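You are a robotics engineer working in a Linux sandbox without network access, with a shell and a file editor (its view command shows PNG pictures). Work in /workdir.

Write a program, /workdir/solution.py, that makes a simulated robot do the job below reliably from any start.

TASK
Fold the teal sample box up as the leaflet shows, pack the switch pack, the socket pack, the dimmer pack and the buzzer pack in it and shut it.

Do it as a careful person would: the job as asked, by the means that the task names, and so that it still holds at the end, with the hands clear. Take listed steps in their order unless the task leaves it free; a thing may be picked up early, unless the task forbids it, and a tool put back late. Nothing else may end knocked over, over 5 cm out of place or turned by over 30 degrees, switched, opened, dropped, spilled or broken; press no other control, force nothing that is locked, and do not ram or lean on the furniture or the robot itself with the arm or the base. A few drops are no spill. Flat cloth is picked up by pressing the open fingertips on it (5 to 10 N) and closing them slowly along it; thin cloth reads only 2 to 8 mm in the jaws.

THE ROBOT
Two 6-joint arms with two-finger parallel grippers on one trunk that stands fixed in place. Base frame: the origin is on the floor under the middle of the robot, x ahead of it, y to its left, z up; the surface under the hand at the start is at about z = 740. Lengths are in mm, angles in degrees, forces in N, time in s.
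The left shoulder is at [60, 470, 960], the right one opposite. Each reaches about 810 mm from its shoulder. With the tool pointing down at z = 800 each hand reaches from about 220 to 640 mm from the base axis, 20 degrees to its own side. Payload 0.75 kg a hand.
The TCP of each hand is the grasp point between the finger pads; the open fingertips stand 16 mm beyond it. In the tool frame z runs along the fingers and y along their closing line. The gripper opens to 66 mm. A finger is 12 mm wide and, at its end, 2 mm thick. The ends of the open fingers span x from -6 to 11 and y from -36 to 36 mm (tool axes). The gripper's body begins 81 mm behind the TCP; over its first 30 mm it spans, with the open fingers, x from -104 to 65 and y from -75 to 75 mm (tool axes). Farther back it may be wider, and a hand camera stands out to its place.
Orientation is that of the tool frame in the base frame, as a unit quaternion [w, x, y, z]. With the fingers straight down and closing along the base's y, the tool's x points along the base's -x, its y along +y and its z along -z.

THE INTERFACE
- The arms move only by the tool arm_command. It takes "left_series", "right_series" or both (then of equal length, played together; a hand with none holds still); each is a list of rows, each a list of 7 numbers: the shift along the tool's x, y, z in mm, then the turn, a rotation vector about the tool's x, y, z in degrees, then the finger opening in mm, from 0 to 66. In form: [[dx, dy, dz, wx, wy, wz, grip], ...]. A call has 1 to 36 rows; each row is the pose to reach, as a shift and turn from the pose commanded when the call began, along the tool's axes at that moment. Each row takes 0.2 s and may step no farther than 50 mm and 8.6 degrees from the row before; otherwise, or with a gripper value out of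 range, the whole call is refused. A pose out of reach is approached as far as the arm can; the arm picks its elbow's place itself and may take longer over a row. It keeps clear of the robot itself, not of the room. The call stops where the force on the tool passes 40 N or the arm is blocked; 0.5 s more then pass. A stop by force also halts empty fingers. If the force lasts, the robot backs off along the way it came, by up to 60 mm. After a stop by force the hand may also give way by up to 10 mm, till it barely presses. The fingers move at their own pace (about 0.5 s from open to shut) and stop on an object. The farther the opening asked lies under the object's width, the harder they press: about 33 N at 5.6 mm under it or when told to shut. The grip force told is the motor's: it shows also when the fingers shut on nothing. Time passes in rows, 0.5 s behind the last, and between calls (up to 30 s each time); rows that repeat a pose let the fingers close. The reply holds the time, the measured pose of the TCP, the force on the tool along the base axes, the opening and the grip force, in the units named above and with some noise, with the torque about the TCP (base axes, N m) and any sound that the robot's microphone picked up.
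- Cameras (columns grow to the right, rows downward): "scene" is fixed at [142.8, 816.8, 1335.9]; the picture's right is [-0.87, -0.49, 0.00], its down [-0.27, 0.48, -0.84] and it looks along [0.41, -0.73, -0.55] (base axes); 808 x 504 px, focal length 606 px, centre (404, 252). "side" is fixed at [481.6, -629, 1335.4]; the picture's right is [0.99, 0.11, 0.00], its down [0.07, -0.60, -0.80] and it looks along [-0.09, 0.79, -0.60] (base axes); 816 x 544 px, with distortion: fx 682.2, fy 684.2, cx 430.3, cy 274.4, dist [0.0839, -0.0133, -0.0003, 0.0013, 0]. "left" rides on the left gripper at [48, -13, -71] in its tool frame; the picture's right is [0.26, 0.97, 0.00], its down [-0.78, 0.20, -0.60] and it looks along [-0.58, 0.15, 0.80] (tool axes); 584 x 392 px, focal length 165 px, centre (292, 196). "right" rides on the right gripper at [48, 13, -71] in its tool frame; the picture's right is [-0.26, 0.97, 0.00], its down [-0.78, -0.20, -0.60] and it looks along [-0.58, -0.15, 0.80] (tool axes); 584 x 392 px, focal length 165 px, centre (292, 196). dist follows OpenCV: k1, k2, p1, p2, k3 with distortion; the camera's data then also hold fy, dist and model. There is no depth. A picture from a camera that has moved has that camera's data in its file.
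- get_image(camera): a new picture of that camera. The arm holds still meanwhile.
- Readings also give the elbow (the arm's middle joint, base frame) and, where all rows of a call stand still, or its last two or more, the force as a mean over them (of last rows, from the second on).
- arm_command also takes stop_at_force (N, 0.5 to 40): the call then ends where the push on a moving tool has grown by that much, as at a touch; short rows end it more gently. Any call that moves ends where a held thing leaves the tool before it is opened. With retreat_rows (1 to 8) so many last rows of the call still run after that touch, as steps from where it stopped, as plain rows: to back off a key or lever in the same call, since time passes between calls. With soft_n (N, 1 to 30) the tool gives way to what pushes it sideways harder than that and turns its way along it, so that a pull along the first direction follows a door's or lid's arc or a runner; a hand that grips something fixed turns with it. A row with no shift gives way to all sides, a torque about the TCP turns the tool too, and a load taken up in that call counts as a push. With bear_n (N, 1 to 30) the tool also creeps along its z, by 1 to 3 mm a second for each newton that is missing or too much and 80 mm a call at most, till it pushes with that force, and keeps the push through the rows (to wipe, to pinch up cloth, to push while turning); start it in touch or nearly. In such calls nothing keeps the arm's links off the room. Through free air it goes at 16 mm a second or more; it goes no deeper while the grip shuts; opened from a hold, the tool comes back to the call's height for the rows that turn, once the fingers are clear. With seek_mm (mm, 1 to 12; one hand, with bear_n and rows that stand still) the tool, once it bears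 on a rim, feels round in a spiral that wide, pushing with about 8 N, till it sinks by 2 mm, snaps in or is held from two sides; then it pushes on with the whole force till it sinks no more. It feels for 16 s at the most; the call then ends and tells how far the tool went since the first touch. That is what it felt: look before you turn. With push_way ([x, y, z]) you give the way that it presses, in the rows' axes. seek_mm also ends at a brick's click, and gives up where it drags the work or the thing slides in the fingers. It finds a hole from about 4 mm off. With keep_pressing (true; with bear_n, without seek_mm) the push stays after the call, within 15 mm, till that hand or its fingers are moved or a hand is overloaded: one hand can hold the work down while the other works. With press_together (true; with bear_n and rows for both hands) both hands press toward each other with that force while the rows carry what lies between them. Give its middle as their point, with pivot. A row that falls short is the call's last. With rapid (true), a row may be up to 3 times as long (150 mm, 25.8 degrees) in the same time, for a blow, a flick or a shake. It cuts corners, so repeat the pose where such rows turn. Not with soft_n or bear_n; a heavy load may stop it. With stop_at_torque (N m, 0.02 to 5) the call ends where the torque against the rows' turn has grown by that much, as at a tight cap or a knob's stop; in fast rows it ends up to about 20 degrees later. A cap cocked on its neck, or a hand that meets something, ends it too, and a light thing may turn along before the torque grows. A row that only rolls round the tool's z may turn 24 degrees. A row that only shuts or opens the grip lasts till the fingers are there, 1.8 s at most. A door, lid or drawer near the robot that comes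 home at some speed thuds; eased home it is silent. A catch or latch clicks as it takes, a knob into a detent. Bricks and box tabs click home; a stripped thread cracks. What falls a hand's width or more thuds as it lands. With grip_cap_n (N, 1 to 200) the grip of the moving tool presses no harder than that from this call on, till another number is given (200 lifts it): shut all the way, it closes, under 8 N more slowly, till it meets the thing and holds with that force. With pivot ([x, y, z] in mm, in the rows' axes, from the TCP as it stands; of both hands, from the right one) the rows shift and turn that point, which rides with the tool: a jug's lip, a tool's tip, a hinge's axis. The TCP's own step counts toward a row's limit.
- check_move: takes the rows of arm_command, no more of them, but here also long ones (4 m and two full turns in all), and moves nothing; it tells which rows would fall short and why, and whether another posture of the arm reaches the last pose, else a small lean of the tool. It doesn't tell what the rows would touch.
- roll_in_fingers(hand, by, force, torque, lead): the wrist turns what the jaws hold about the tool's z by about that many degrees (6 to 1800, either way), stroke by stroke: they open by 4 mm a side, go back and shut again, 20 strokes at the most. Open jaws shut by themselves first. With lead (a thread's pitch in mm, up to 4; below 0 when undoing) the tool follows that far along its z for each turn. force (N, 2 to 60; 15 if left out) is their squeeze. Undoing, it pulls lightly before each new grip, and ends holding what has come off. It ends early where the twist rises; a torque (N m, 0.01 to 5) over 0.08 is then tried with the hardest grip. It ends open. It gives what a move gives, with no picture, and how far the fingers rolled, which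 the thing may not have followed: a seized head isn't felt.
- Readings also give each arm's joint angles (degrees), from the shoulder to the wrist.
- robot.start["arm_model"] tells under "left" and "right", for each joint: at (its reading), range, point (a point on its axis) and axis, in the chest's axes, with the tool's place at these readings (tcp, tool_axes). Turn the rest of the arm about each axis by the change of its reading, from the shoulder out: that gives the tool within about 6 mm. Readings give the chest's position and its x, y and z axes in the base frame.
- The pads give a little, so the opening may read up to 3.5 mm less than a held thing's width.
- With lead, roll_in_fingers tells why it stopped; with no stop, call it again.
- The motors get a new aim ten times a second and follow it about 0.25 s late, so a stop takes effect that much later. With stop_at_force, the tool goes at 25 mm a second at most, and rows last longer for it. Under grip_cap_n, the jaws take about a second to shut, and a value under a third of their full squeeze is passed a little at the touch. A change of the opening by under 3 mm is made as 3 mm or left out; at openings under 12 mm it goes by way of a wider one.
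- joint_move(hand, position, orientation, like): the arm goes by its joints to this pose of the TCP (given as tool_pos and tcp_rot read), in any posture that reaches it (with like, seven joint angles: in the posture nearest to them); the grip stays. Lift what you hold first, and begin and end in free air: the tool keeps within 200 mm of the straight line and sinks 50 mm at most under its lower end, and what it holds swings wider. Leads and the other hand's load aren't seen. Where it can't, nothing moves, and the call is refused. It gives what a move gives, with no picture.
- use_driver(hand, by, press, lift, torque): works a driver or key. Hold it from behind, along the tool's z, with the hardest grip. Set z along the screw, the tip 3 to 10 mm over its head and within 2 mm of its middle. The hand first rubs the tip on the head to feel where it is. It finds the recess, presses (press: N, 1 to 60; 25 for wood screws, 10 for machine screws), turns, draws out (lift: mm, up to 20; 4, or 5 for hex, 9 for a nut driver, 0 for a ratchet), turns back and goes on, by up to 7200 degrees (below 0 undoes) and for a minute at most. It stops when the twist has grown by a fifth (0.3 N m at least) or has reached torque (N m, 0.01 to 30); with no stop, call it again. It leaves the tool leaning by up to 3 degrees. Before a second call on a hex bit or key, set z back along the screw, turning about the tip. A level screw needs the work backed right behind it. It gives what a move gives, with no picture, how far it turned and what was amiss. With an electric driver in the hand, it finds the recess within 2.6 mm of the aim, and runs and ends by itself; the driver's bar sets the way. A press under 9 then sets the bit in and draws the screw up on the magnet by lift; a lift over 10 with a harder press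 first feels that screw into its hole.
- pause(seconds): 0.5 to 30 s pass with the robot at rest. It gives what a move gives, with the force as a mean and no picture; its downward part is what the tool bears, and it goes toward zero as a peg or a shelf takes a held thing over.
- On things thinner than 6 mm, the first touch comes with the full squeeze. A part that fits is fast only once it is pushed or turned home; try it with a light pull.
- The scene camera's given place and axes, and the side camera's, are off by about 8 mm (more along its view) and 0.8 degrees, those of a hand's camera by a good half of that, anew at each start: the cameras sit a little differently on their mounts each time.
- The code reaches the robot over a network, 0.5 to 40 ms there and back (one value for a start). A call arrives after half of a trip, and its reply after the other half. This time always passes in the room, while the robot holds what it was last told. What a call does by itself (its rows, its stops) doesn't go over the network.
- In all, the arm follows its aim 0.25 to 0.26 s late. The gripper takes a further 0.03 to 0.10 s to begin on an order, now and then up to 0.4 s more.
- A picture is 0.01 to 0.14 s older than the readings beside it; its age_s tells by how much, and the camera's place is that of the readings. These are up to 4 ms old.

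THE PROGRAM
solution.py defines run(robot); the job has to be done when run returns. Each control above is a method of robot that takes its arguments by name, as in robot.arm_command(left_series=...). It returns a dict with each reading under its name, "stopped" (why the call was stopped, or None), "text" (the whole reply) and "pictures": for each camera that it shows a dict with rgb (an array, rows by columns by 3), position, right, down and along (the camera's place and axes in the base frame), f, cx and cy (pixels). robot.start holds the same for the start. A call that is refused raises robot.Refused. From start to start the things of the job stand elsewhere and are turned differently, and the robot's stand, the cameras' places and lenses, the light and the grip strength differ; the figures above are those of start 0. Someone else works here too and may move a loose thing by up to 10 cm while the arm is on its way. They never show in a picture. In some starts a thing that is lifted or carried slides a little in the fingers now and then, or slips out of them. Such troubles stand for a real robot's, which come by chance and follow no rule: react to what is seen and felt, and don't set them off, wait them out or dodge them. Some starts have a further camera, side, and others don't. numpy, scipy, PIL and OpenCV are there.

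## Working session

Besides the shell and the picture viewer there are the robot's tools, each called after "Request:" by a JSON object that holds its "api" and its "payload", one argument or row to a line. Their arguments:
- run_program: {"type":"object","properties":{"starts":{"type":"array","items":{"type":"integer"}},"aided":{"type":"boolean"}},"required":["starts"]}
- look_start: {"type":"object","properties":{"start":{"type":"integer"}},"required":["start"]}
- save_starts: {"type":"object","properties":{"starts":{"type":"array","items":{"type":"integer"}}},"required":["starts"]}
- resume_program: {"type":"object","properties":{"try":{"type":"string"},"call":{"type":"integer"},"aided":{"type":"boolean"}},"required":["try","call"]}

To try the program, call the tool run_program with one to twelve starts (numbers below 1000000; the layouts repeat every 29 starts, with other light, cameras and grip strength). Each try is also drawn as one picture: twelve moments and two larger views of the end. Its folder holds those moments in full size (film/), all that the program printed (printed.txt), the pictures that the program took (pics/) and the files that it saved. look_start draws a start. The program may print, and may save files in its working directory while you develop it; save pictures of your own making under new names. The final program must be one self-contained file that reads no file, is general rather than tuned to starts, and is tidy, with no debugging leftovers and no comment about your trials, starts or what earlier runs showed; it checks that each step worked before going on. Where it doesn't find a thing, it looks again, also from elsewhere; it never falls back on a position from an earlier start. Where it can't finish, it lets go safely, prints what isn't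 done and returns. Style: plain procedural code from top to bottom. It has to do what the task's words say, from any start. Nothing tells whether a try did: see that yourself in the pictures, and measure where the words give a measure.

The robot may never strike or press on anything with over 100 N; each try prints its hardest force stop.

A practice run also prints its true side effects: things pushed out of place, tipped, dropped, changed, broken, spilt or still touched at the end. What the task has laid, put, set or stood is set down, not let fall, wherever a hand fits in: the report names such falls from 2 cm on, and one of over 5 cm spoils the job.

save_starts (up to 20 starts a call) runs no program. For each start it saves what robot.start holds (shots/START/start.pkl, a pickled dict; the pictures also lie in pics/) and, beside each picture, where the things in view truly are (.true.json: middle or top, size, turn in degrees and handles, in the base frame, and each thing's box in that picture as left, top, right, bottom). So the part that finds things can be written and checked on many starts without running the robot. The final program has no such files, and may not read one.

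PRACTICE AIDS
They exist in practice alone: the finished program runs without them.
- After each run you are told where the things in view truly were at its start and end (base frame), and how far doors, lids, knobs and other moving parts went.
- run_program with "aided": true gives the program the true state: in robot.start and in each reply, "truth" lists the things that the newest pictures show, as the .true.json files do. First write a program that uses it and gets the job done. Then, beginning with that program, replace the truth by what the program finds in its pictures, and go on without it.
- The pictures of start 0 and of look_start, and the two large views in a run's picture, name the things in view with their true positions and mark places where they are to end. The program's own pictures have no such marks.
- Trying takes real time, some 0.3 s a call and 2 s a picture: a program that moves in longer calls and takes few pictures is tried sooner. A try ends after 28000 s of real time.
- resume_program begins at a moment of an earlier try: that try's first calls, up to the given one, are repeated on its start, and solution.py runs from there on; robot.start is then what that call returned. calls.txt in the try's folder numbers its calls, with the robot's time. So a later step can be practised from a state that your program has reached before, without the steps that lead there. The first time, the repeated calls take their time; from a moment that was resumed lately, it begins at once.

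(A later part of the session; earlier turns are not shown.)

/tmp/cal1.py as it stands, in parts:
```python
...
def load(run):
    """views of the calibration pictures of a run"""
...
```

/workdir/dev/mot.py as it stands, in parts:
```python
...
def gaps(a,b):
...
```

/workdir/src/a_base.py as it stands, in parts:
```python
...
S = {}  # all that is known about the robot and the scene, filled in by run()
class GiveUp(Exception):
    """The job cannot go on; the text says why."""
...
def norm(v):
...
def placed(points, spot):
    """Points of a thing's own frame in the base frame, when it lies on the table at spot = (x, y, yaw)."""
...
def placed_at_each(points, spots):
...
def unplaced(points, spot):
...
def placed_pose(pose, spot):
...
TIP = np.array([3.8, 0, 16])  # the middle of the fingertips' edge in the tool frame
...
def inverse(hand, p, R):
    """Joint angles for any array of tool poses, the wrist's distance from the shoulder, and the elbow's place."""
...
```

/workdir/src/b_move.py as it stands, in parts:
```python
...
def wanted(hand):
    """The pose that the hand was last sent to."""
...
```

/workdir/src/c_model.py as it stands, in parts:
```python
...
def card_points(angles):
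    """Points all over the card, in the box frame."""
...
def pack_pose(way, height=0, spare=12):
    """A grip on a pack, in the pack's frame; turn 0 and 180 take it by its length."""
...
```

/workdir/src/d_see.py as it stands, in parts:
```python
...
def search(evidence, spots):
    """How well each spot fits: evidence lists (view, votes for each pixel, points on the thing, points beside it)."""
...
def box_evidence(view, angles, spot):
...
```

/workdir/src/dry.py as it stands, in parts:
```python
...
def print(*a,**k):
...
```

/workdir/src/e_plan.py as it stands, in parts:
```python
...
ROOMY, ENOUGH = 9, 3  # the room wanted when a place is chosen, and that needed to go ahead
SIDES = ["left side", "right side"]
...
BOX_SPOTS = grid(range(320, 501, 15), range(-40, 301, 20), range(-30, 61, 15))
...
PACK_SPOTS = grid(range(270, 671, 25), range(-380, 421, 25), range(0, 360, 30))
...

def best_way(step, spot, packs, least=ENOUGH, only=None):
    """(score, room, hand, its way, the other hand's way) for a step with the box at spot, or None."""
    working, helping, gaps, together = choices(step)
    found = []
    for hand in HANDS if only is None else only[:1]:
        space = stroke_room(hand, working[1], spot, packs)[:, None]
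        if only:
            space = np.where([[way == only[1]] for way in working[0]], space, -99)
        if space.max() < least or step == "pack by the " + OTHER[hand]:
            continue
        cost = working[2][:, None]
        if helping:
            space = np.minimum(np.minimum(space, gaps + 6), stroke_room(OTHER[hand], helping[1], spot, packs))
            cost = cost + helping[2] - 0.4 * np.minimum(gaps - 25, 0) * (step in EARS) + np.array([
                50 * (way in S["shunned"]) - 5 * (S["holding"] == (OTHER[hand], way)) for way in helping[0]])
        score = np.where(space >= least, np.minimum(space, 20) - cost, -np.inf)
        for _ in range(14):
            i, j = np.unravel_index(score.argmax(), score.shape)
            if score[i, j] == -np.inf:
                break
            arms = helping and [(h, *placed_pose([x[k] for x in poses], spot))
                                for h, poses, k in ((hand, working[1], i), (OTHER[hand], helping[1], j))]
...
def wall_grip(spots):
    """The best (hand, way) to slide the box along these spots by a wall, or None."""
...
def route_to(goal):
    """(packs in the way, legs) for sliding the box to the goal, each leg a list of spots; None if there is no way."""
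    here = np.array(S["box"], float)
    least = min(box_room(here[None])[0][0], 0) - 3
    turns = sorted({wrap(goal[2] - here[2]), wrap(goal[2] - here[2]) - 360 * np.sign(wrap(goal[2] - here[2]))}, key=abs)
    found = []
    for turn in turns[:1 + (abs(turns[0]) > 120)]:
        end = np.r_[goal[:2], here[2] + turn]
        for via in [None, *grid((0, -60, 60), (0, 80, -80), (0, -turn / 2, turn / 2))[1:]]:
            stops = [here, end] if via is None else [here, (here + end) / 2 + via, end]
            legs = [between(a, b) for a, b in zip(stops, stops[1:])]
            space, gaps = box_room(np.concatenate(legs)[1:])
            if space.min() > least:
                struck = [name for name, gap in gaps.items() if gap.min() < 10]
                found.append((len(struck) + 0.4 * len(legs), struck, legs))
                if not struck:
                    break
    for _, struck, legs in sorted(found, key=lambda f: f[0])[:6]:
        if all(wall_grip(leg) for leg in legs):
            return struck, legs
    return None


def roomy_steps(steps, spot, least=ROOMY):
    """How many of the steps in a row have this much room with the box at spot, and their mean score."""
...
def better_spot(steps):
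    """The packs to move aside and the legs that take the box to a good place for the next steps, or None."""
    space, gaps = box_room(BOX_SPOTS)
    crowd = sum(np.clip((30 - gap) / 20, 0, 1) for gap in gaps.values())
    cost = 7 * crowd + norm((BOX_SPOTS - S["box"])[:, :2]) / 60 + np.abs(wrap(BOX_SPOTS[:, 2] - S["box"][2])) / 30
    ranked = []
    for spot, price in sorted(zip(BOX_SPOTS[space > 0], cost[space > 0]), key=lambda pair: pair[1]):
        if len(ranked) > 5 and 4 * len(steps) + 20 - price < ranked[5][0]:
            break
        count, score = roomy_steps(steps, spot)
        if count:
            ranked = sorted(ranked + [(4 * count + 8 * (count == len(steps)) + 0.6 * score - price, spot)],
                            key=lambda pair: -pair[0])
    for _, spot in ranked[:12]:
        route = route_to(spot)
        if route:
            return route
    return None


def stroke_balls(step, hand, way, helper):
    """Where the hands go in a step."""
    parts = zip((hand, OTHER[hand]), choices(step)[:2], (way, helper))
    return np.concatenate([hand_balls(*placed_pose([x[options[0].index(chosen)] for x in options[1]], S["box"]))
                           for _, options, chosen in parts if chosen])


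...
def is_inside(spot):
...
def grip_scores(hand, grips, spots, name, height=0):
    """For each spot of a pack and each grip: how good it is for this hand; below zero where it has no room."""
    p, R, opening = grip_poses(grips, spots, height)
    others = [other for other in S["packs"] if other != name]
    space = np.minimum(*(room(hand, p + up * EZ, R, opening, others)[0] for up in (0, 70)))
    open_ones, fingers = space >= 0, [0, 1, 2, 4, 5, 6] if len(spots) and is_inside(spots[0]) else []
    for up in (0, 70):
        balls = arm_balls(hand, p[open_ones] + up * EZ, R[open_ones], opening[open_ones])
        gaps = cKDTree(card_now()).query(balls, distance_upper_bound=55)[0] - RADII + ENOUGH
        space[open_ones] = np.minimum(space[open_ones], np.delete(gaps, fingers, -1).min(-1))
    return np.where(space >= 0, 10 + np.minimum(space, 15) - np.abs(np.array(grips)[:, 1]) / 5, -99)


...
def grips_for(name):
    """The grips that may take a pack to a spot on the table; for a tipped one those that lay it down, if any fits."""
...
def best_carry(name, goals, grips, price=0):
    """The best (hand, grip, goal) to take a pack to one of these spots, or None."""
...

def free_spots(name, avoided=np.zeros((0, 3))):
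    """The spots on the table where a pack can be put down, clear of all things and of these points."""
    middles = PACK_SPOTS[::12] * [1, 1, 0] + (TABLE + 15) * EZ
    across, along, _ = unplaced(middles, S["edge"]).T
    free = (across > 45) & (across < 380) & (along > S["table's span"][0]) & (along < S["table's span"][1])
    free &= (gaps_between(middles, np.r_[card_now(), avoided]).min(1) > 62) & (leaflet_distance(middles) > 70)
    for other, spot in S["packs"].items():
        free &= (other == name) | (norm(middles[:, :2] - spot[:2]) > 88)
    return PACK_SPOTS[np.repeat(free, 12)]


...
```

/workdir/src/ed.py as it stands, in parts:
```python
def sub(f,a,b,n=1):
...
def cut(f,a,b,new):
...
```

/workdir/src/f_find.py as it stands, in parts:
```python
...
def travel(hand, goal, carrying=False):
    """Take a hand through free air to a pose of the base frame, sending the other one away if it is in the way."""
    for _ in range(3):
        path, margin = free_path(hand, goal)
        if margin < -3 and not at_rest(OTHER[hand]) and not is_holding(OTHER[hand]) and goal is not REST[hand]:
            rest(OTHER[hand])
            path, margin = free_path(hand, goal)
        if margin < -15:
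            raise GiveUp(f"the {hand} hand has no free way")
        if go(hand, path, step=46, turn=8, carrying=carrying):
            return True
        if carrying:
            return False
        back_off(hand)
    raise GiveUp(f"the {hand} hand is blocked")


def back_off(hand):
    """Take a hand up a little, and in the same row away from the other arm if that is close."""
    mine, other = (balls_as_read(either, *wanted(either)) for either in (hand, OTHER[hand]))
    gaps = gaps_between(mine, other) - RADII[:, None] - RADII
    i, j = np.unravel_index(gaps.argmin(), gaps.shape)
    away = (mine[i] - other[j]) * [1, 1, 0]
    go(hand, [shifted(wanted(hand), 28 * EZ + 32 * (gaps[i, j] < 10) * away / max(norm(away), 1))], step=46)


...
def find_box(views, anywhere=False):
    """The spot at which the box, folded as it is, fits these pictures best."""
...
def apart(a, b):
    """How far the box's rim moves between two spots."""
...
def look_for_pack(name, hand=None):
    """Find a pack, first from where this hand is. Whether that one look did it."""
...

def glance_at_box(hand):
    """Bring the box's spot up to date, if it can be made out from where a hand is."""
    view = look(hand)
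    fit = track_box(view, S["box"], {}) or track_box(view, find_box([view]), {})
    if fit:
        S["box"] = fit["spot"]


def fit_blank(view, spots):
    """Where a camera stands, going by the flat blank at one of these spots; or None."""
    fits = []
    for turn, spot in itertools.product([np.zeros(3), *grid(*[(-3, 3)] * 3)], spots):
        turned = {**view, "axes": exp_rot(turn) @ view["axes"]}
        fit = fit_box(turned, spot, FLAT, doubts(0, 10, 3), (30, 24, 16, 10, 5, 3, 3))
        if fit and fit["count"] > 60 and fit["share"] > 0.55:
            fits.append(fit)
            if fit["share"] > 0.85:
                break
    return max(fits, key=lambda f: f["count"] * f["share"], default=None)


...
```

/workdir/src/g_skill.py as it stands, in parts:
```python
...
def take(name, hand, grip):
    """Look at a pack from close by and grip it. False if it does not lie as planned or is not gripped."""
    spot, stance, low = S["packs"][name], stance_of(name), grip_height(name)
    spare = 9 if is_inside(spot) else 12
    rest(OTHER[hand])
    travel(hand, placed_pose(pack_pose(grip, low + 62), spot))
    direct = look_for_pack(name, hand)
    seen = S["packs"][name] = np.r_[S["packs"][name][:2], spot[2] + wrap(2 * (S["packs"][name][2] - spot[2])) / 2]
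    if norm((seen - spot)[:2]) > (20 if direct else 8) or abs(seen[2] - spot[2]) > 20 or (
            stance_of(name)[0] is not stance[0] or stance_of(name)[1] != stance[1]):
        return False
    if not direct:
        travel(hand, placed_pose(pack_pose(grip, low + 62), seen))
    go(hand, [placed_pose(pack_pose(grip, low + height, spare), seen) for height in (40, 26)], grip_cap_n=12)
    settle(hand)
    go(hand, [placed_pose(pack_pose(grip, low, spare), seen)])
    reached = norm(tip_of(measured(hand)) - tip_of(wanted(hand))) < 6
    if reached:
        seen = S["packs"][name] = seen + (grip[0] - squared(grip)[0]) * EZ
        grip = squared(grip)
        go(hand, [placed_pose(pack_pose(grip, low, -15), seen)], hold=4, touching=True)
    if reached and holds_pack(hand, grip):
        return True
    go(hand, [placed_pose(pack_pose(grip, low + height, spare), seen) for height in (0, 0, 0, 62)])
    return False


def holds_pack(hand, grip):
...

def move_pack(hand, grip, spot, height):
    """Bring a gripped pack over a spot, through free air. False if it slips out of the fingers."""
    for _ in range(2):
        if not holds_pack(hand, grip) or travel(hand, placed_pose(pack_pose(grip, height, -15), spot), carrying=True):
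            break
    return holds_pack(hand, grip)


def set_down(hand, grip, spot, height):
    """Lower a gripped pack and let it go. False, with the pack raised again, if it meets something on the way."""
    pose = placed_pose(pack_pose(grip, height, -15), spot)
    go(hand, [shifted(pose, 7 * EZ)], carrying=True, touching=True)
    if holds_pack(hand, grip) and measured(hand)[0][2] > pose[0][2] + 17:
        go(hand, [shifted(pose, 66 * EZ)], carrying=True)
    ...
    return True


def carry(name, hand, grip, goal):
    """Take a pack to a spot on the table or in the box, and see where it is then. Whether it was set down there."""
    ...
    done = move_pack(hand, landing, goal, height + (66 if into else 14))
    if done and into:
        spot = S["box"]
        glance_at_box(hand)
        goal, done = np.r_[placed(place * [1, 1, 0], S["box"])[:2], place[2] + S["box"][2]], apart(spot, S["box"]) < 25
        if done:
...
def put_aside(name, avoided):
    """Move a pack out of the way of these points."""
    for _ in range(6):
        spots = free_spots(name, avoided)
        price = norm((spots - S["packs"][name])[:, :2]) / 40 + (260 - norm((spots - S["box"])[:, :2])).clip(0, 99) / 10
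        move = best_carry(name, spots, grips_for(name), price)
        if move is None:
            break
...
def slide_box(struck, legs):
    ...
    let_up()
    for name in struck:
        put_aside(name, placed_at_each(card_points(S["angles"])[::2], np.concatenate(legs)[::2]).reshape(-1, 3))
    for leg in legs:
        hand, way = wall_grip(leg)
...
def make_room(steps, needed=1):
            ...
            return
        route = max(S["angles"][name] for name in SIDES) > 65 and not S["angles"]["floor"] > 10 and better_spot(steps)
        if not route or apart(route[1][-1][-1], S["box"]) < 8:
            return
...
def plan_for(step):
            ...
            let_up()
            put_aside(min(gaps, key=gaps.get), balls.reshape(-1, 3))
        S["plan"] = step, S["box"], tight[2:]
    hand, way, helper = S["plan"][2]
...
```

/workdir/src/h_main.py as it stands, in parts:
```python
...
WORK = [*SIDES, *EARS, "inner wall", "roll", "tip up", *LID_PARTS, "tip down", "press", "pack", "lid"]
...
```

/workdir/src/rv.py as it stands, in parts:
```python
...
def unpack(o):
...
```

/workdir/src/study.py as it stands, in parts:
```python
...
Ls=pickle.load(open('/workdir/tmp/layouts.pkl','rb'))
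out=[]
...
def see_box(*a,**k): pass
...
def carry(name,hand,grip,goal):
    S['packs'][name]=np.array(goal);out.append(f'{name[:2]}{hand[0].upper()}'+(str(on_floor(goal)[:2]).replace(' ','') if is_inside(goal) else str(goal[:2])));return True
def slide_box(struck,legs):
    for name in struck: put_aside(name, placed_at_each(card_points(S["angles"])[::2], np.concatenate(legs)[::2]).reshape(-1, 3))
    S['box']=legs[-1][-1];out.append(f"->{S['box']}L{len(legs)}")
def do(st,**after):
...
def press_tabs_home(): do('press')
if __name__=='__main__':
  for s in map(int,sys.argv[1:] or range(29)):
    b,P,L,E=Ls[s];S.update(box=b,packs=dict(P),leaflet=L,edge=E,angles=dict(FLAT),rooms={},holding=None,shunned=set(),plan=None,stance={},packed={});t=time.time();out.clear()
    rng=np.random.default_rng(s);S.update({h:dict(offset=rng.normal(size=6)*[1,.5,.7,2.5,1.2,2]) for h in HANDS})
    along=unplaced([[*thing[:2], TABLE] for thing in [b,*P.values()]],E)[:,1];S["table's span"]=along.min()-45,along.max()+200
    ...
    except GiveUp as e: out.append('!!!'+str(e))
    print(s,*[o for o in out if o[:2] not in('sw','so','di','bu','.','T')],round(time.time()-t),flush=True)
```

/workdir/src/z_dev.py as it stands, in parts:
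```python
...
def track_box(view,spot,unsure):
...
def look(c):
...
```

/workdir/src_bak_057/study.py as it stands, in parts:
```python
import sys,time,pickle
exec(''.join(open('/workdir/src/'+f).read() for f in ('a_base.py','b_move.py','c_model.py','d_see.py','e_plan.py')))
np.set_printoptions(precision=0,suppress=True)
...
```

View /workdir/runs/063_start28/film/11_373s.png

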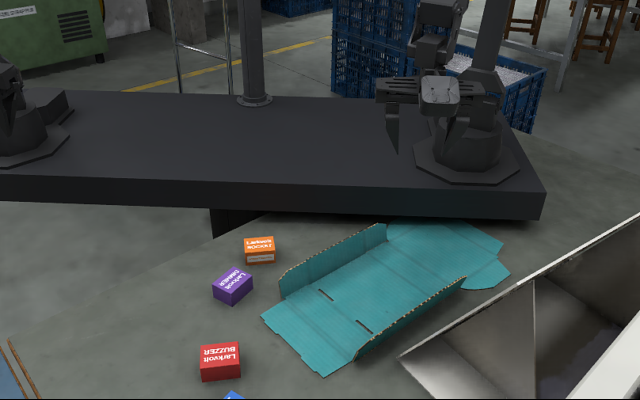

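```bash
cd /workdir/src; cat ed.py; cat > /tmp/e.py <<'E'
from ed import *
# --- presses must be over the table
sub('e_plan.py','''def best_way(step, spot, packs, least=ENOUGH, only=None):''','''def over_table(poses, spot):
    """By how much each stroke's first pose, which presses on the card, keeps the fingertips off the table's edge."""
    return unplaced(placed(poses[0][:, 0] + poses[1][:, 0] @ TIP, spot), S["edge"])[:, 0] - 12


def best_way(step, spot, packs, least=ENOUGH, only=None):''')
sub('e_plan.py','''        if only:
            space = np.where([[way == only[1]] for way in working[0]], space, -99)
''','''        if only:
            space = np.where([[way == only[1]] for way in working[0]], space, -99)
        if step == "press":
            space = np.minimum(space, over_table(working[1], spot)[:, None])
''')
sub('e_plan.py','''            cost = cost + helping[2] - 0.4''','''            space = np.minimum(space, over_table(helping[1], spot) + 999 * (step == "lid"))
            cost = cost + helping[2] - 0.4''')
# --- routes: the packs in the way must have somewhere to go
sub('e_plan.py','''        if all(wall_grip(leg) for leg in legs):
            return struck, legs
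    return None
''','''        if all(wall_grip(leg) for leg in legs) and can_clear(struck, swept_by(legs)):
            return struck, legs
    return None


def swept_by(legs):
    return placed_at_each(card_points(S["angles"])[::2], np.concatenate(legs)[::2]).reshape(-1, 3)


def can_clear(names, avoided):
    """Whether these packs, one after the other, can be taken out of the way of these points."""
    packs, move = dict(S["packs"]), True
    for name in names:
        move = move and aside_move(name, avoided)
        if move:
            S["packs"][name] = move[2]
    S["packs"] = packs
    return bool(move)
''')
cut('e_plan.py','''    ranked = []
    for spot, price in sorted(zip(BOX_SPOTS''','''def stroke_balls''','''    cost, ranked, best = cost + 99 * (space <= 0), [], (-np.inf, None)
    order = sorted(range((space > 0).size), key=lambda i: cost[i])[:(space > 0).sum()]
    for _ in range(40):
        while order and (not ranked or 4 * len(steps) + 20 - cost[order[0]] > max(ranked)[0]):
            i = order.pop(0)
            count, score = roomy_steps(steps, BOX_SPOTS[i])
            ranked += [(4 * count + 8 * (count == len(steps)) + 0.6 * score - cost[i], i)] * bool(count)
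        if not ranked or max(ranked)[0] < best[0] + 1:
            break
        worth, i = ranked.pop(ranked.index(max(ranked)))
        route = route_to(BOX_SPOTS[i])
        if route and worth - 2 * len(route[0]) > best[0]:
            best = worth - 2 * len(route[0]), route
    return best[1]


''')
sub('e_plan.py','''def free_spots(name, avoided=np.zeros((0, 3))):
    """The spots on the table where a pack can be put down, clear of all things and of these points."""''','''def free_spots(name, avoided=np.zeros((0, 3)), spare=16):
    """The spots on the table where a pack can be put down, with so much to spare from all things and these points."""''')
sub('e_plan.py','''.min(1) > 62) & (leaflet''','''.min(1) > 46 + spare) & (leaflet''')
sub('e_plan.py','''spot[:2]) > 88)
    return PACK_SPOTS[np.repeat(free, 12)]
''','''spot[:2]) > 72 + spare)
    return PACK_SPOTS[np.repeat(free, 12)]


def aside_move(name, avoided):
    """The best (hand, grip, goal) to take a pack out of the way of these points, or None."""
    for spare in (16, 0):
        spots = free_spots(name, avoided, spare)
        price = norm((spots - S["packs"][name])[:, :2]) / 40 + (260 - norm((spots - S["box"])[:, :2])).clip(0, 99) / 10
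        move = best_carry(name, spots, grips_for(name), price)
        if move:
            return move
    return None
''')
cut('g_skill.py','''        spots = free_spots(name, avoided)
        price''','''        if move is None:''','''        move = aside_move(name, avoided)
''')
sub('g_skill.py','''put_aside(name, placed_at_each(card_points(S["angles"])[::2], np.concatenate(legs)[::2]).reshape(-1, 3))''','''put_aside(name, swept_by(legs))''')
E
PYTHONPATH=. python3 /tmp/e.py; grep -n "def better_spot" -A24 e_plan.py; grep -n "def put_aside" -A12 g_skill.py
```

```text
def sub(f,a,b,n=1):
    s=open(f).read();assert a in s,(f,a);open(f,'w').write(s.replace(a,b) if n==0 else s.replace(a,b,n))
def cut(f,a,b,new):
    s=open(f).read();i=s.index(a);j=s.index(b,i) if b else len(s);open(f,'w').write(s[:i]+new+s[j:])
257:def better_spot(steps):
258-    """The packs to move aside and the legs that take the box to a good place for the next steps, or None."""
259-    space, gaps = box_room(BOX_SPOTS)
260-    crowd = sum(np.clip((30 - gap) / 20, 0, 1) for gap in gaps.values())
261-    cost = 7 * crowd + norm((BOX_SPOTS - S["box"])[:, :2]) / 60 + np.abs(wrap(BOX_SPOTS[:, 2] - S["box"][2])) / 30
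262-    cost, ranked, best = cost + 99 * (space <= 0), [], (-np.inf, None)
263-    order = sorted(range((space > 0).size), key=lambda i: cost[i])[:(space > 0).sum()]
264-    for _ in range(40):
265-        while order and (not ranked or 4 * len(steps) + 20 - cost[order[0]] > max(ranked)[0]):
266-            i = order.pop(0)
267-            count, score = roomy_steps(steps, BOX_SPOTS[i])
268-            ranked += [(4 * count + 8 * (count == len(steps)) + 0.6 * score - cost[i], i)] * bool(count)
269-        if not ranked or max(ranked)[0] < best[0] + 1:
270-            break
271-        worth, i = ranked.pop(ranked.index(max(ranked)))
272-        route = route_to(BOX_SPOTS[i])
273-        if route and worth - 2 * len(route[0]) > best[0]:
274-            best = worth - 2 * len(route[0]), route
275-    return best[1]
276-
277-
278-def stroke_balls(step, hand, way, helper):
279-    """Where the hands go in a step."""
280-    parts = zip((hand, OTHER[hand]), choices(step)[:2], (way, helper))
281-    return np.concatenate([hand_balls(*placed_pose([x[options[0].index(chosen)] for x in options[1]], S["box"]))
112:def put_aside(name, avoided):
113-    """Move a pack out of the way of these points."""
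114-    for _ in range(6):
115-        move = aside_move(name, avoided)
116-        if move is None:
117-            break
118-        if carry(name, *move):
119-            return
120-    raise GiveUp(f"the {name} is in the way and cannot be moved")
121-
122-
123-def slide_box(struck, legs):
124-    """Slide the box by a wall along these legs, after clearing the packs from its way."""
```

```bash
cd /workdir/src; cat > /tmp/e.py <<'E'
from ed import *
cut('e_plan.py','''    cost, ranked, best = cost + 99''','''def stroke_balls''','''    untried, ranked, best = [i for i in np.argsort(cost) if space[i] > 0], [], (-np.inf, None)
    for _ in range(40):
        while untried and (not ranked or 4 * len(steps) + 20 - cost[untried[0]] > max(ranked)[0]):
            i = untried.pop(0)
            count, score = roomy_steps(steps, BOX_SPOTS[i])
            if count:
                ranked.append((4 * count + 8 * (count == len(steps)) + 0.6 * score - cost[i], i))
        if not ranked or max(ranked)[0] < best[0] + 1:
            break
        worth, i = ranked.pop(ranked.index(max(ranked)))
        route = route_to(BOX_SPOTS[i])
        if route and worth - 2 * len(route[0]) > best[0]:
            best = worth - 2 * len(route[0]), route
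    return best[1]


''')
cut('g_skill.py','def put_aside','def slide_box','''def put_aside(name, avoided):
    """Move a pack out of the way of these points. Whether that could be done."""
    for _ in range(6):
        move = aside_move(name, avoided)
        if move is None or carry(name, *move):
            return move is not None
    return False


''')
sub('g_skill.py','''    for name in struck:
        put_aside(name, swept_by(legs))
''','''    if not all(put_aside(name, swept_by(legs)) for name in struck):
        return
''')
sub('g_skill.py','''            put_aside(min(gaps, key=gaps.get), balls.reshape(-1, 3))
''','''            if not put_aside(min(gaps, key=gaps.get), balls.reshape(-1, 3)):
                raise GiveUp(f"a pack is in the way for the {step} and cannot be moved")
''')
# --- travel goes on after a stop; a carry never takes a straight line from where it was stopped
sub('f_find.py','''    """Take a hand through free air to a pose of the base frame, sending the other one away if it is in the way."""
    for _ in range(3):''','''    """Take a hand through free air to a pose, the other one away if it is in the way. False if a load slips out."""
    for _ in range(8):''')
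sub('f_find.py','''        if carrying:
            return False
        back_off(hand)
''','''        if carrying and "left the tool" in S["reply"]["stopped"]:
            return False
        if not is_stretched(hand):
            back_off(hand)
''')
sub('f_find.py','''def back_off(hand):''','''def is_stretched(hand):
    """Whether an arm is so straight that its joints' friction alone may read as a force that stops it."""
    return inverse(hand, *wanted(hand)[:2])[1] > 570 and "force" in (S["reply"]["stopped"] or "")


def back_off(hand):''')
sub('f_find.py','''"left the tool" in S["reply"]["stopped"]:''','''"left the tool" in (S["reply"]["stopped"] or ""):''')
cut('g_skill.py','def move_pack','def set_down','''def move_pack(hand, grip, spot, height):
    """Bring a gripped pack over a spot, through free air. False if it slips out of the fingers."""
    for _ in range(3):
        if holds_pack(hand, grip) and travel(hand, placed_pose(pack_pose(grip, height, -15), spot), carrying=True):
            return holds_pack(hand, grip)
    return False


''')
E
PYTHONPATH=. python3 /tmp/e.py; grep -h "left the tool" ../runs/0[56]*/log.txt | grep -v "lever\|fold_ear\|pinch\|tip_tray" | cut -c1-260 | head; grep -a -B3 -A6 "track left None" ../runs/063_start15/log.txt | awk '$1>620' | cut -c1-170 | head -24;  grep -a -B2 -A5 "track [a-z]* None" ../runs/063_start5/log.txt | awk '$1>600' | cut -c1-170 | head -20
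```

```text
659 t1063 travel:1304 l +[10 -37 110] -[-27 -25 109] e0.0 w38.9 F1 | soc:409 95 764 y-2 t90 STOP stopped in row 11 (left hand): the held thing left the tool; the commanded pose 
716 t1122  free_path left (11, 0) 0.1s
717 t1125 travel:1416 l +[62 -21 82] -[9 -21 82] e3.4 w52.8 F24 | buz:421 106 825 y-178 t0 
718 t1125  crept 0.8 -0.9 0.1
718 t1125  track left None
718 t1125  track left None
719 t1126 carry:1760 l +[63 -20 73] -[10 -20 72] e4.5 w52.8 F7 | buz:422 107 815 y-179 t1 
720 t1126 settle:334 l +[60 -16 67] -[8 -17 67] e2.4 w52.8 F5 | buz:420 110 810 y-178 t0 
721 t1127 settle:334 l +[60 -17 68] -[8 -17 68] e1.7 w52.8 F13 |  
722 t1128 settle:334 l +[62 -19 71] -[9 -19 70] e2.3 w52.8 F23 | buz:421 107 813 y-178 t1 
723 t1129 set_down:1732 l +[61 -19 24] -[8 -18 23] e1.6 w52.8 F7 | buz:421 108 766 y-178 t0 
724 t1130 set_down:1736 l +[60 -17 15] -[7 -17 15] e1.4 w52.8 F16 | buz:420 110 758 y-178 t0 
673 t1088 travel:1416 l +[60 -18 81] -[7 -18 81] e1.1 w52.6 F24 | dim:413 92 826 y0 t1 
674 t1088  crept -1.1 -0.3 0.1
674 t1088  track left None
674 t1088  track left None
675 t1089 carry:1760 l +[60 -16 69] -[7 -16 69] e2.2 w52.6 F8 | dim:413 94 814 y0 t1 
676 t1090 settle:334 l +[59 -16 67] -[7 -16 67] e3.5 w52.6 F21 | dim:413 94 812 y-1 t0 
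677 t1091 settle:334 l +[61 -20 71] -[8 -20 72] e3.0 w52.6 F14 | dim:414 90 816 y-1 t0 
678 t1092 settle:334 l +[60 -18 68] -[8 -18 68] e0.8 w52.6 F22 | dim:414 91 813 y-1 t0 
679 t1093 set_down:1732 l +[61 -17 22] -[9 -17 22] e1.3 w52.6 F7 | dim:415 93 767 y-1 t0 
720 t1152 travel:1416 l +[-1 314 118] -[-1 260 156] e2.1 w65.8 F7 | 380 111 y0 z1 t0 swi:343 91 758 y180 t0 soc:412 144 758 y179 t0 dim:412 96 758 y-1 t0 buz:344 149 758 
721 t1152  track left d[-2.5 8.0 0.7] at 379.4 123.2 0.6 n68 s0.63 WT=84/89 IW=95/90 FL=68/62
721 t1152  track left None
722 t1154 get_behind_lid:2223 l +[1 312 23] -[1 258 61] e1.4 w65.8 F7 |  
723 t1160 swing_lid:2231 l +[1 77 51] -[1 23 89] e1.7 w66.1 F8 | LB=90 RB=90 BW=90 LID=46 swi:342 91 758 y180 t0 soc:412 144 758 y180 t0 
724 t1160 swing_lid:2233 l +[1 76 42] -[1 22 81] e2.5 w66.1 F8 | LID=53 
725 t1162 tuck_flap:2241 r +[12 -114 125] -[-12 -114 125] e1.1 w23.8 F7 | soc:412 144 758 y179 t0 
726 t1163 tuck_flap:2242 l +[1 71 39] -[1 22 76] e2.0 w60.8 F8 | LID=58 
```

```bash
cd /workdir/src; sed -n 85,106p d_see.py; cat rv.py | head -12; cat > /tmp/gl.py <<'E'
import sys,time,pickle,glob
exec(''.join(open(f).read()+'\n\n' for f in sorted(glob.glob('/workdir/src/[a-h]_*.py'))))
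np.set_printoptions(precision=1,suppress=True,linewidth=200)
import rv
for r in ('063_start15','063_start5','063_start23','063_start13'):
    obs=pickle.load(open(f'/workdir/runs/{r}/obs.pkl','rb'))
    n9=pickle.load(open(f'/workdir/runs/{r}/state_9.pkl','rb'))[0]
    try: n13=pickle.load(open(f'/workdir/runs/{r}/state_13.pkl','rb'))[0]
    except: n13=9999
    last=0
    for o in obs:
        if n9<o['n']<n13 and o['n']!=last:
            last=o['n'];v=rv.unpack(o);S['angles']=o['angles'];S['box']=o['spot']
            ev=[box_evidence(v,o['angles'],o['spot'])]
            print(r,o['n'],np.round(search(ev,np.array([o['spot']])),2).tolist(),round(apart(find_box([v]),o['spot'])))
E
PYTHONPATH=. python3 /tmp/gl.py
```

```text
def search(evidence, spots):
    """How well each spot fits: evidence lists (view, votes for each pixel, points on the thing, points beside it)."""
    score = np.zeros(len(spots))
    for view, votes, inside, outside in evidence:
        points = np.r_[inside, outside]
        weights = np.r_[np.full(len(inside), 1 / len(inside)), np.full(len(outside), -1 / len(outside))]
        for k in range(0, len(spots), 1000):
            score[k:k + 1000] += sample(votes, project(view, placed_at_each(points, spots[k:k + 1000]))) @ weights
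    return score / len(evidence)


def best_spot(evidence, spots, shift, turn):
    """The best fitting of these spots, which lie so far apart, refined; and its score."""
    found = []
    for spot in spots[np.argsort(-search(evidence, spots))[:3]]:
        for scale in (0.5, 0.2, 0.08):
            near = spot + grid(*[range(-2, 3)] * 3) * [shift, shift, turn] * scale
            score = search(evidence, near)
            spot = near[score.argmax()]
        found.append((spot, score.max()))
    return max(found, key=lambda f: f[1])

# rv.py run [n...] : re-run the tracking on logged pictures; draws to tmp/a.png when calls are given
import sys,glob,pickle,time
exec(''.join(open(f).read() for f in sorted(glob.glob('/workdir/src/[a-e]_*.py'))))
np.set_printoptions(precision=1,suppress=True,linewidth=170)
exec([l for l in open('/workdir/src/z_dev.py') if l.startswith('SHORT')][0])
S['locked']=()
def unpack(o):
    v=dict(o['view']);v['rgb']=cv2.imdecode(v['rgb'],-1);v['clear']=cv2.imdecode(v['clear'],-1)
    src=open('/workdir/src/d_see.py').read();a=src.index('    red, green, blue = cv2.split');b=src.index('    view["clear"] = cv2.erode')
    exec('if 1:\n'+src[a:b],globals(),dict(view=v,picture=v));return v
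def draw(view,spot,angles):
    im=np.ascontiguousarray((255*(view['rgb']/255.)**.75).astype(np.uint8));im[view['clear']==0]//=2Traceback (most recent call last):
  File "/tmp/gl.py", line 2, in <module>
    exec(''.join(open(f).read()+'\n\n' for f in sorted(glob.glob('/workdir/src/[a-h]_*.py'))))
    ~~~~^^^^^^^^^^^^^^^^^^^^^^^^^^^^^^^^^^^^^^^^^^^^^^^^^^^^^^^^^^^^^^^^^^^^^^^^^^^^^^^^^^^^^^
  File "<string>", line 10, in <module>
ModuleNotFoundError: No module named 'cv2'
```

```bash
cd /workdir/src; PYTHONPATH=.:$PYTHONPATH python3 /tmp/gl.py | tr '\n' ';'
```

```text
063_start15 618 [0.51] 40;063_start15 651 [0.48] 59;063_start15 685 [0.59] 9;063_start15 718 [0.19] 65;063_start5 595 [1.02] 5;063_start5 626 [0.63] 6;063_start5 642 [0.74] 14;063_start5 674 [0.19] 63;063_start5 709 [0.32] 114;063_start23 625 [0.32] 67;063_start23 643 [0.82] 12;063_start23 664 [0.48] 26;063_start23 684 [0.27] 105;063_start23 702 [0.1] 75;063_start23 722 [-0.14] 197;063_start13 687 [0.91] 4;063_start13 693 [0.87] 4;063_start13 702 [1.07] 0;063_start13 722 [0.34] 31;063_start13 747 [0.47] 20;063_start13 765 [0.46] 17;063_start13 780 [0.5] 52;063_start13 807 [0.36] 76;
```

```bash
cd /workdir/src; cat > /tmp/e.py <<'E'
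from ed import *
cut('f_find.py','def glance_at_box','def fit_blank','''def glance_at_box(hand):
    """Bring the box's spot up to date from where a hand is. Whether the box could be made out."""
    view = look(hand)
    fit = track_box(view, S["box"], {}) or track_box(view, find_box([view]), {})
    if fit:
        S["box"] = fit["spot"]
    return fit is not None


''')
sub('g_skill.py','''    if done and into:
        spot = S["box"]
        glance_at_box(hand)
''','''    spot, unseen = S["box"], done and into and not glance_at_box(hand)
    if done and into:
''')
sub('g_skill.py','''        look_for_pack(name, hand)
    return done
''','''        look_for_pack(name, hand)
    if unseen:
        see_box(hand)
    return done
''')
sub('e_plan.py','''    return np.where(space >= 0, 10 + np.minimum(space, 15) - np.abs(np.array(grips)[:, 1]) / 5, -99)''',
'''    cost = np.abs(np.array(grips)[:, 1]) / 5 + (inverse(hand, p, R)[1] - 570).clip(0, 20) / 5
    return np.where(space >= 0, (10 + np.minimum(space, 15) - cost).clip(0.1), -99)''')
sub('study.py','''    for name in struck: put_aside(name, placed_at_each(card_points(S["angles"])[::2], np.concatenate(legs)[::2]).reshape(-1, 3))
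''','''    if not all(put_aside(name, swept_by(legs)) for name in struck): return
''')
sub('study.py','''S['box']=legs[-1][-1];''','''S['box']=legs[-1][-1]+rng.normal(size=3)*[4,4,1];''')
sub('study.py','''b,P,L,E=Ls[s];S.update(''','''rng=np.random.default_rng(s);b,P,L,E=Ls[s%29];sh=rng.normal(size=3)*[6,6,.5];b=b+sh;P={k:v+sh+rng.normal(size=3)*[2,2,1] for k,v in P.items()};E=E+rng.normal(size=3)*[4,4,1];S.update(''')
sub('study.py','''    rng=np.random.default_rng(s);S.update({h''','''    S.update({h''')
sub('study.py',"""    S['packs'][name]=np.array(goal);out""","""    S['packs'][name]=np.array(goal)+(0 if is_inside(goal) else rng.normal(size=3)*[3,3,2]);out""")
E
PYTHONPATH=. python3 /tmp/e.py; sed -n 80,112p g_skill.py; (OMP_NUM_THREADS=1 python3 study.py $(seq 0 2 28) > /tmp/st0.txt 2>&1 &  OMP_NUM_THREADS=1 python3 study.py $(seq 1 2 27) > /tmp/st1.txt 2>&1; wait); cat /tmp/st0.txt /tmp/st1.txt | sort -n | sed 's/  */ /g;s/\. / /g;s/\.\]/]/g' | cut -c1-170
```

```text
def carry(name, hand, grip, goal):
    """Take a pack to a spot on the table or in the box, and see where it is then. Whether it was set down there."""
    if not take(name, hand, grip):
        return False
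    (size, floor), low, tipped, into = stance_of(name), grip_height(name), is_tipped(name), is_inside(goal)
    grip, landing, start, place = squared(grip), squared(grip, tipped), S["packs"].pop(name), on_floor(goal)
    height = (low - floor + 12) * cos(52) if landing != grip else low - floor + CARD * into
    p, R, _ = pack_pose(grip, low - floor)
    S[hand]["cargo"] = (grid((-.5, 0, .5), (-.5, 0, .5), (0, 1)) * size - p) @ R
    go(hand, [placed_pose(pack_pose(grip, low + (62 if is_inside(start) else 14), -15), start)], carrying=True)
    done = move_pack(hand, landing, goal, height + (66 if into else 14))
    spot, unseen = S["box"], done and into and not glance_at_box(hand)
    if done and into:
        goal, done = np.r_[placed(place * [1, 1, 0], S["box"])[:2], place[2] + S["box"][2]], apart(spot, S["box"]) < 25
        if done:
            go(hand, [placed_pose(pack_pose(landing, height + 54, -15), goal)], carrying=True)
            settle(hand, 1.5)
    done = done and set_down(hand, landing, goal, height)
    returned = not done and move_pack(hand, grip, start, low + 66) and set_down(hand, grip, start, low)
    S[hand]["cargo"] = np.zeros((0, 3))
    S["packs"][name] = np.array(goal) if done else start if returned else np.r_[tip_of(measured(hand))[:2], 0]
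    if not (done or returned):
        go(hand, [shifted(wanted(hand), max(TABLE + 105 - tip_of(wanted(hand))[2], 1) * EZ, 66)])
    if done and not (into or tipped or floor > CARD):
        S["stance"].pop(name, None)
    else:
        S["stance"][name] = STANCES[0]
        look_for_pack(name, hand)
    if unseen:
        see_box(hand)
    return done


0 ->[376 159 15]L1 roR16 ->[392 139 1]L1 liL39 10
1 lsL7 ->[358 156 15]L1 roR22 ->[393 133 0]L1 liL39 12
2 ->[338 141 16]L1 roR15 ->[398 141 0]L1 liL39 6
3 ->[382 -20 31]L1 roR17 ->[354 -16 -16]L1 ->[388 -19 16]L1 liL10 7
4 ->[379 81 -31]L1 roR18 ->[399 61 -14]L1 liL32 7
5 ->[345 140 15]L1 roR16 ->[391 135 0]L1 liL39 7
6 ->[351 161 16]L1 roR12 ->[394 144 -1]L1 liL39 5
7 ->[374 158 14]L1 ->[377 164 14]L1 lsL6 roR12 ->[395 144 -1]L1 liL39 10
8 ->[362 131 -0]L1 roR18 ->[401 118 2]L1 liL39 10
9 ->[ 367 156 -347]L2 lfR6 roR19 ->[ 394 140 -359]L1 liL39 15
10 ->[349 133 15]L1 roR19 ->[396 121 1]L1 liL39 6
11 ->[354 139 -1]L1 roR14 ->[397 143 -0]L1 liL39 10
12 ->[375 159 15]L1 lsL4 roR16 ->[396 138 0]L1 liL39 9
13 ->[377 119 31]L1 ->[339 139 14]L1 roR20 ->[368 94 14]L1 !!!no hand reaches the box for the left wing 7
14 lfL6 ->[383 160 14]L1 roR13 ->[395 136 1]L1 liL39 12
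15 ->[368 157 15]L1 roR19 ->[397 141 -1]L1 liL39 13
16 inL6 ->[355 158 15]L1 roR4 ->[401 131 -0]L1 liL39 7
17 ->[379 118 15]L1 roR20 ->[394 120 -1]L1 liL39 6
18 ->[334 180 30]L1 roR7 ->[444 183 15]L1 liL16 5
19 ->[382 155 15]L1 lfL7 roR17 ->[390 138 -1]L1 liL39 12
20 ->[379 160 15]L2 lfL7 inL5 roR15 ->[397 137 -1]L1 liL39 12
21 ->[352 137 29]L1 roR9 ->[399 142 -0]L1 liL39 5
22 ->[372 78 -29]L1 roR8 ->[371 31 -14]L1 liL32 10
23 ->[402 48 -16]L1 roR19 liL30 5
24 ->[388 162 16]L1 lfL6 roR11 ->[436 158 15]L1 liL18 11
25 rfL-0 ->[381 -20 30]L1 roR17 ->[354 -2 -13]L1 ->[347 2 -0]L1 liL16 8
26 ->[448 219 -16]L1 ->[395 135 30]L1 roR26 ->[402 144 3]L1 liL35 14
27 roR11 ->[443 156 15]L1 liL27 4
28 ->[362 301 45]L1 ->[385 -6 1]L2 roR21 ->[346 43 -17]L1 ->[347 39 -2]L1 liL18 17
```

```bash
cd /workdir/src; sed -n '/^def tip_tray/,/^# ------/p' g_skill.py; cat > /tmp/s13.py <<'E'
import re
src=open('/workdir/src/study.py').read()
src=src.replace("    print(s,*","    print(S['box'],S['angles'],S['packs']);print([(st,(best_way(st,S['box'],(),-50) or [0,0])[1:]) for st in WORK[8:]]);print(better_spot(WORK[9:]));print(out)\n    print(s,*")
exec(src)
E
python3 /tmp/s13.py 13 | cut -c1-900
```

```text
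def tip_tray(step, angles):
    """Take the tray by its front wall, and tip it about the back wall's crease through these angles."""
    for _ in range(4):
        hand, way, _ = plan_for(step)
        if not come_to(hand, tip_up_pose(way, S["angles"]["floor"], 34, 70)):
            continue
        start = S["angles"]["floor"]
        go(hand, [on_box(tip_up_pose(way, start, 34, 50))])
        held = pinch(hand, tip_up_pose(way, start, 34), 11, 200)
        if held:
            for end in angles:
                arc = np.linspace(start, end, int(abs(end - start) / 4) + 2)[1:]
                go(hand, [on_box(shifted(tip_up_pose(way, a), -3 * EZ * (end > start))) for a in arc], touching=True)
                start = end
        go(hand, [on_box(tip_up_pose(way, start, 34, height)) for height in (0, 0, 0, 45, 75)])
        back = max(S["angles"]["back wall"], 33 * held)
        see_box(hand, guesses=[{"floor": 0, "back wall": back}] + [
            {"floor": a, "back wall": a} for a in (26, 34, 42) if start > 0])
        if held:
            return
    raise GiveUp("the tray cannot be tipped")


def fold_back_wall():
    """Crease the back wall by tipping the tray up, and leave the tray tipped so that the lid lies on the table."""
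    see_box(min(HANDS, key=at_rest), dict.fromkeys(EARS[2:], 8))
    for name in EARS[2:]:
        if S["angles"][name] < 81:
            fold_ear(name)
    make_room(["tip up", *LID_PARTS, "tip down"], 5)
    tip_tray("tip up", (96, 38 if roomy_steps(LID_PARTS, S["box"], ENOUGH)[0] else 0))
    if S["angles"]["back wall"] < 20:
        raise GiveUp("the back wall does not stay up")


def fold_lid_parts():
    for k, name in enumerate(LID_PARTS):
        if not roomy_steps([name], S["box"], ENOUGH)[0]:
            if S["angles"]["floor"] > 5:
                tip_tray("tip down", (0,))
            make_room(["tip down", *LID_PARTS[k:]], 2)
        fold_panel(name)
    if S["angles"]["floor"] > 5:
        tip_tray("tip down", (0,))
    press_tabs_home()


# ---------------------------------------------------------------- packing and shutting
[368.  94.  14.] {'floor': 35, 'front wall': 89.6, 'wall top': 84, 'inner wall': 95, 'back wall': 35, 'lid': 0.0, 'flap': 0.0, 'left side': 89, 'left back ear': 88, 'left front ear': 89.6, 'left wing': 0.0, 'right side': 89, 'right back ear': 88, 'right front ear': 89.6, 'right wing': 0.0} {'switch pack': array([481., -89.,  94.]), 'socket pack': array([609., 111.,  79.]), 'dimmer pack': array([573., -54., 239.]), 'buzzer pack': array([ 685., -169., -155.])}
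[('tip up', (np.float64(35.13738923021833), 'left', (1, 0, 0), None)), ('left wing', (np.float64(-26.0), 'left', (1, 0), None)), ('right wing', (np.float64(3.3887824811605256), 'left', (-1, 0), None)), ('flap', (np.float64(33.90701445347922), 'left', (-1, 0), None)), ('tip down', (np.float64(35.13738923021833), 'left', (1, 0, 0), None)), ('press', (np.float64(42.484788313351885), 'left', (1, 0, 0, 0), None)), ('pack', (np.float64(30.875557903893707), 'left', (0, 0, np.float64(54.0)), None)), ('lid', (np.float64(8.581401897975567), 'left', (1, 30), (1, -90)))]
([], [array([[368.,  94.,  14.],
       [382.,  82.,  18.],
       [397.,  71.,  22.],
       [412.,  59.,  26.],
       [426.,  47.,  30.],
       [441.,  35.,  34.],
       [456.,  24.,  37.],
       [470.,  12.,  41.],
       [485.,   0.,  45.]])])
['.', 'diR[570. -55.]', '->[377. 119.  31.]L1', '.', '.', '.', '.', '.', '->[339. 139.  14.]L1', '.', 'roR20', '->[368.  94.  14.]L1', '.', 'T', '.', 'T', '!!!no hand reaches the box for the left wing']
13 ->[377. 119.  31.]L1 ->[339. 139.  14.]L1 roR20 ->[368.  94.  14.]L1 !!!no hand reaches the box for the left wing 10
```

```bash
cd /workdir/src; cat > /tmp/s13.py <<'E'
import re
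src=open('/workdir/src/study.py').read()
src=src.replace("if __name__","""
_bs=better_spot;_rt=route_to
def better_spot(st):
    print('better',st,S['box']);r=_bs(st);print(' ->',r and (r[0],r[1][-1][-1],roomy_steps(st,r[1][-1][-1])));return r
def route_to(g):
    r=_rt(g);print('  route',g,r and r[0]);return r
if __name__""")
exec(src)
E
python3 /tmp/s13.py 13 | cut -c1-200 | tail -22
```

```text
better ['left side', 'right side', 'left front ear', 'right front ear', 'left back ear', 'right back ear', 'inner wall', 'roll'] [332. 138.  19.]
  route [380. 120.  30.] ['dimmer pack']
 -> (['dimmer pack'], array([380., 120.,  30.]), (6, np.float64(13.904672937345302)))
better ['inner wall', 'roll'] [377. 119.  31.]
  route [335. 140.  15.] []
 -> ([], array([335., 140.,  15.]), (2, np.float64(15.507641903712134)))
better ['tip up', 'left wing', 'right wing', 'flap', 'tip down'] [339. 139.  14.]
  route [365. 100.  15.] []
 -> ([], array([365., 100.,  15.]), (1, np.float64(20.0)))
better ['tip up', 'left wing', 'right wing', 'flap', 'tip down'] [368.  94.  14.]
  route [365. 100.  15.] []
 -> ([], array([365., 100.,  15.]), (1, np.float64(20.0)))
better ['tip down', 'left wing', 'right wing', 'flap'] [368.  94.  14.]
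  route [470. -40.  30.] ['switch pack', 'dimmer pack']
  route [500. -20.  45.] ['switch pack', 'dimmer pack']
  route [485. -40.  45.] ['switch pack', 'dimmer pack']
  route [485. -20.  45.] ['switch pack', 'dimmer pack']
  route [485.   0.  45.] ['switch pack', 'dimmer pack']
  route [500. -40.  45.] ['switch pack', 'dimmer pack']
  route [365. 100.  15.] []
 -> ([], array([365., 100.,  15.]), (1, np.float64(20.0)))
13 ->[377. 119.  31.]L1 ->[339. 139.  14.]L1 roR20 ->[368.  94.  14.]L1 !!!no hand reaches the box for the left wing 9
```

```bash
cd /workdir/src; cat > /tmp/e.py <<'E'
from ed import *
sub('e_plan.py','''def better_spot(steps):
    """The packs to move aside and the legs that take the box to a good place for the next steps, or None."""''','''def better_spot(steps, needed):
    """The packs to move aside and the legs that take the box to a good place for the next steps, or None."""''')
sub('e_plan.py','''                ranked.append((4 * count + 8 * (count == len(steps)) + 0.6 * score - cost[i], i))''','''                worth = 4 * count + 8 * (count == len(steps)) - 25 * (count < needed) + 0.6 * score
                ranked.append((worth - cost[i], i))''')
sub('g_skill.py','''        route = max(S["angles"][name] for name in SIDES) > 65 and not S["angles"]["floor"] > 10 and better_spot(steps)
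''','''        slides = max(S["angles"][name] for name in SIDES) > 65 and S["angles"]["floor"] <= 10
        route = slides and better_spot(steps, needed)
''')
sub('g_skill.py','''        if not route or apart(route[1][-1][-1], S["box"]) < 8:''','''        if not route or apart(route[1][-1][-1], S["box"]) < 5:''')
E
PYTHONPATH=. python3 /tmp/e.py; (OMP_NUM_THREADS=1 python3 study.py 13 $(seq 29 2 86) > /tmp/st0.txt 2>&1 &  OMP_NUM_THREADS=1 python3 study.py $(seq 30 2 86) > /tmp/st1.txt 2>&1; wait); cat /tmp/st0.txt /tmp/st1.txt | sort -n | sed 's/  */ /g;s/\. / /g;s/\.\]/]/g' | cut -c1-170 | grep -a '!!!\|-[0-9] \|[LR][0-3] \|^13\|Error\|L[12] .*L[12] .*L[12] .*L[12]'; cat /tmp/st0.txt /tmp/st1.txt | wc -l;  cat /tmp/st0.txt /tmp/st1.txt | awk '{print $NF}' | sort -n | tail -3
```

```text
13 ->[377 119 31]L1 ->[339 139 14]L1 roR20 ->[368 94 14]L1 ->[362 103 15]L1 ->[473 -41 31]L1 tiR5 tiR5 ->[428 24 15]L1 liL23 13
29 ->[395 162 28]L1 roR3 ->[438 158 17]L1 liL26 6
30 ->[348 119 -1]L1 roR12 ->[393 116 -0]L1 liL39 8
31 ->[333 137 14]L1 roR6 ->[396 144 0]L1 liL39 5
32 ->[378 -21 31]L1 roR20 ->[358 -23 -15]L1 ->[405 -18 14]L1 liL11 7
34 ->[354 138 16]L1 roR7 ->[391 139 0]L1 liL39 8
35 ->[378 160 16]L1 lfL3 roR3 ->[402 136 2]L1 liL38 6
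36 ->[384 163 15]L1 roR11 ->[445 158 15]L1 liL26 10
37 ->[366 141 0]L1 roR9 ->[390 138 0]L1 liL39 11
38 ->[ 368 154 -345]L1 roR12 ->[ 402 137 -358]L1 liL37 12
39 ->[354 145 16]L1 roR9 ->[397 147 0]L1 liL38 7
40 ->[351 143 -1]L1 roR11 ->[386 139 1]L1 lwL6 liL39 10
41 ->[378 167 16]L1 roR11 ->[436 160 14]L1 liL19 11
42 ->[377 122 31]L1 ->[335 137 14]L1 roR20 ->[368 103 16]L1 ->[362 101 15]L1 ->[473 -46 30]L1 ->[431 17 16]L1 liL25 11
43 ->[442 222 -16]L1 ->[388 135 13]L1 roR10 ->[388 140 0]L1 liL39 14
44 ->[364 161 15]L1 roR18 ->[392 141 2]L1 liL38 11
45 ->[332 137 15]L1 roR9 ->[388 135 -0]L1 liL39 5
46 ->[395 139 15]L1 roR23 ->[402 136 1]L1 liL39 7
47 ->[368 158 44]L1 roR9 ->[393 144 0]L1 liL39 5
48 ->[378 163 14]L1 lsL6 roR12 ->[395 142 1]L1 liL39 11
49 ->[392 203 0]L1 ->[393 125 31]L1 roR18 ->[398 117 0]L1 liL39 13
50 ->[352 141 16]L1 roR9 ->[396 148 0]L1 liL38 6
51 ->[361 76 -30]L1 roR8 ->[366 35 -16]L1 liL27 10
52 ->[391 30 -14]L1 roR21 liL34 4
53 ->[369 163 14]L1 roR15 ->[389 145 -1]L1 liL39 11
54 ->[363 -3 -1]L1 roR21 ->[347 2 -16]L1 ->[360 -23 -1]L1 liL23 6
55 ->[369 145 2]L1 ->[364 141 2]L1 roR6 ->[401 145 -1]L1 liL39 18
56 ->[381 161 16]L1 lfL4 roR14 ->[394 143 0]L1 liL39 10
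57 ->[373 306 45]L1 ->[366 141 14]L1 roR26 ->[351 40 -14]L1 ->[351 39 -1]L1 liL18 21
58 ->[398 160 30]L1 roR14 ->[433 164 13]L1 liL18 7
59 ->[378 165 15]L1 roR12 ->[442 154 16]L1 liL27 10
60 ->[334 142 16]L1 roR15 ->[397 142 -0]L1 liL39 6
61 ->[377 -19 31]L1 roR20 ->[365 -20 -16]L1 ->[394 -14 16]L1 liL12 6
62 ->[377 78 -30]L1 roR21 ->[366 41 -14]L1 liL30 6
63 ->[353 160 14]L1 roR20 ->[391 141 1]L1 liL39 8
64 lsL6 ->[346 133 16]L1 roR9 ->[396 123 2]L1 liL39 3
65 ->[374 169 17]L1 roR12 ->[438 164 15]L1 liL26 10
66 ->[371 137 -0]L1 roR10 ->[401 136 0]L1 liL39 10
67 ->[ 364 153 -345]L2 roR16 ->[ 399 139 -361]L1 liL39 14
68 ->[351 143 13]L1 roR8 ->[394 142 -1]L1 liL39 6
69 ->[351 140 0]L1 roR14 ->[397 139 1]L1 liL39 10
70 ->[380 162 16]L1 roR14 ->[398 140 1]L1 liL39 9
71 ->[371 139 30]L1 ->[338 143 15]L1 roR20 ->[369 96 14]L1 ->[362 99 16]L1 ->[469 -48 31]L1 tiR6 tiR6 ->[421 22 14]L1 liL22 14
72 lfL5 ->[378 103 15]L1 roR17 ->[394 94 0]L1 liL39 7
73 ->[366 164 14]L1 roR15 ->[393 136 -1]L1 liL39 12
74 ->[337 137 16]L1 roR6 ->[398 139 -0]L1 liL39 6
75 ->[396 142 15]L1 roR3 ->[391 137 -1]L1 liL39 8
76 ->[352 55 -1]L2 roR9 ->[346 39 -15]L1 liL25 6
77 ->[341 138 14]L1 roR12 ->[391 143 1]L1 liL39 6
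78 ->[379 163 16]L2 roR13 ->[438 161 15]L1 liL27 13
79 ->[411 141 15]L1 roR15 ->[438 143 14]L1 liL23 6
80 ->[362 161 16]L1 roR19 ->[397 141 -1]L1 liL39 15
81 ->[394 62 -31]L1 roR20 ->[398 62 -14]L1 liL32 4
82 ->[379 161 16]L1 lfL2 roR15 ->[395 137 -0]L1 liL39 12
83 ->[366 -2 -0]L1 roR21 ->[351 -1 -15]L1 ->[353 -6 -1]L1 liL16 5
84 ->[441 221 -15]L1 ->[410 142 29]L1 roR21 ->[442 136 15]L1 liL22 13
85 roR13 ->[392 138 -1]L1 liL39 5
86 ->[366 299 46]L1 ->[376 -1 -0]L2 roR21 ->[343 46 -14]L1 ->[344 41 1]L1 liL27 13
59
15
18
21
```

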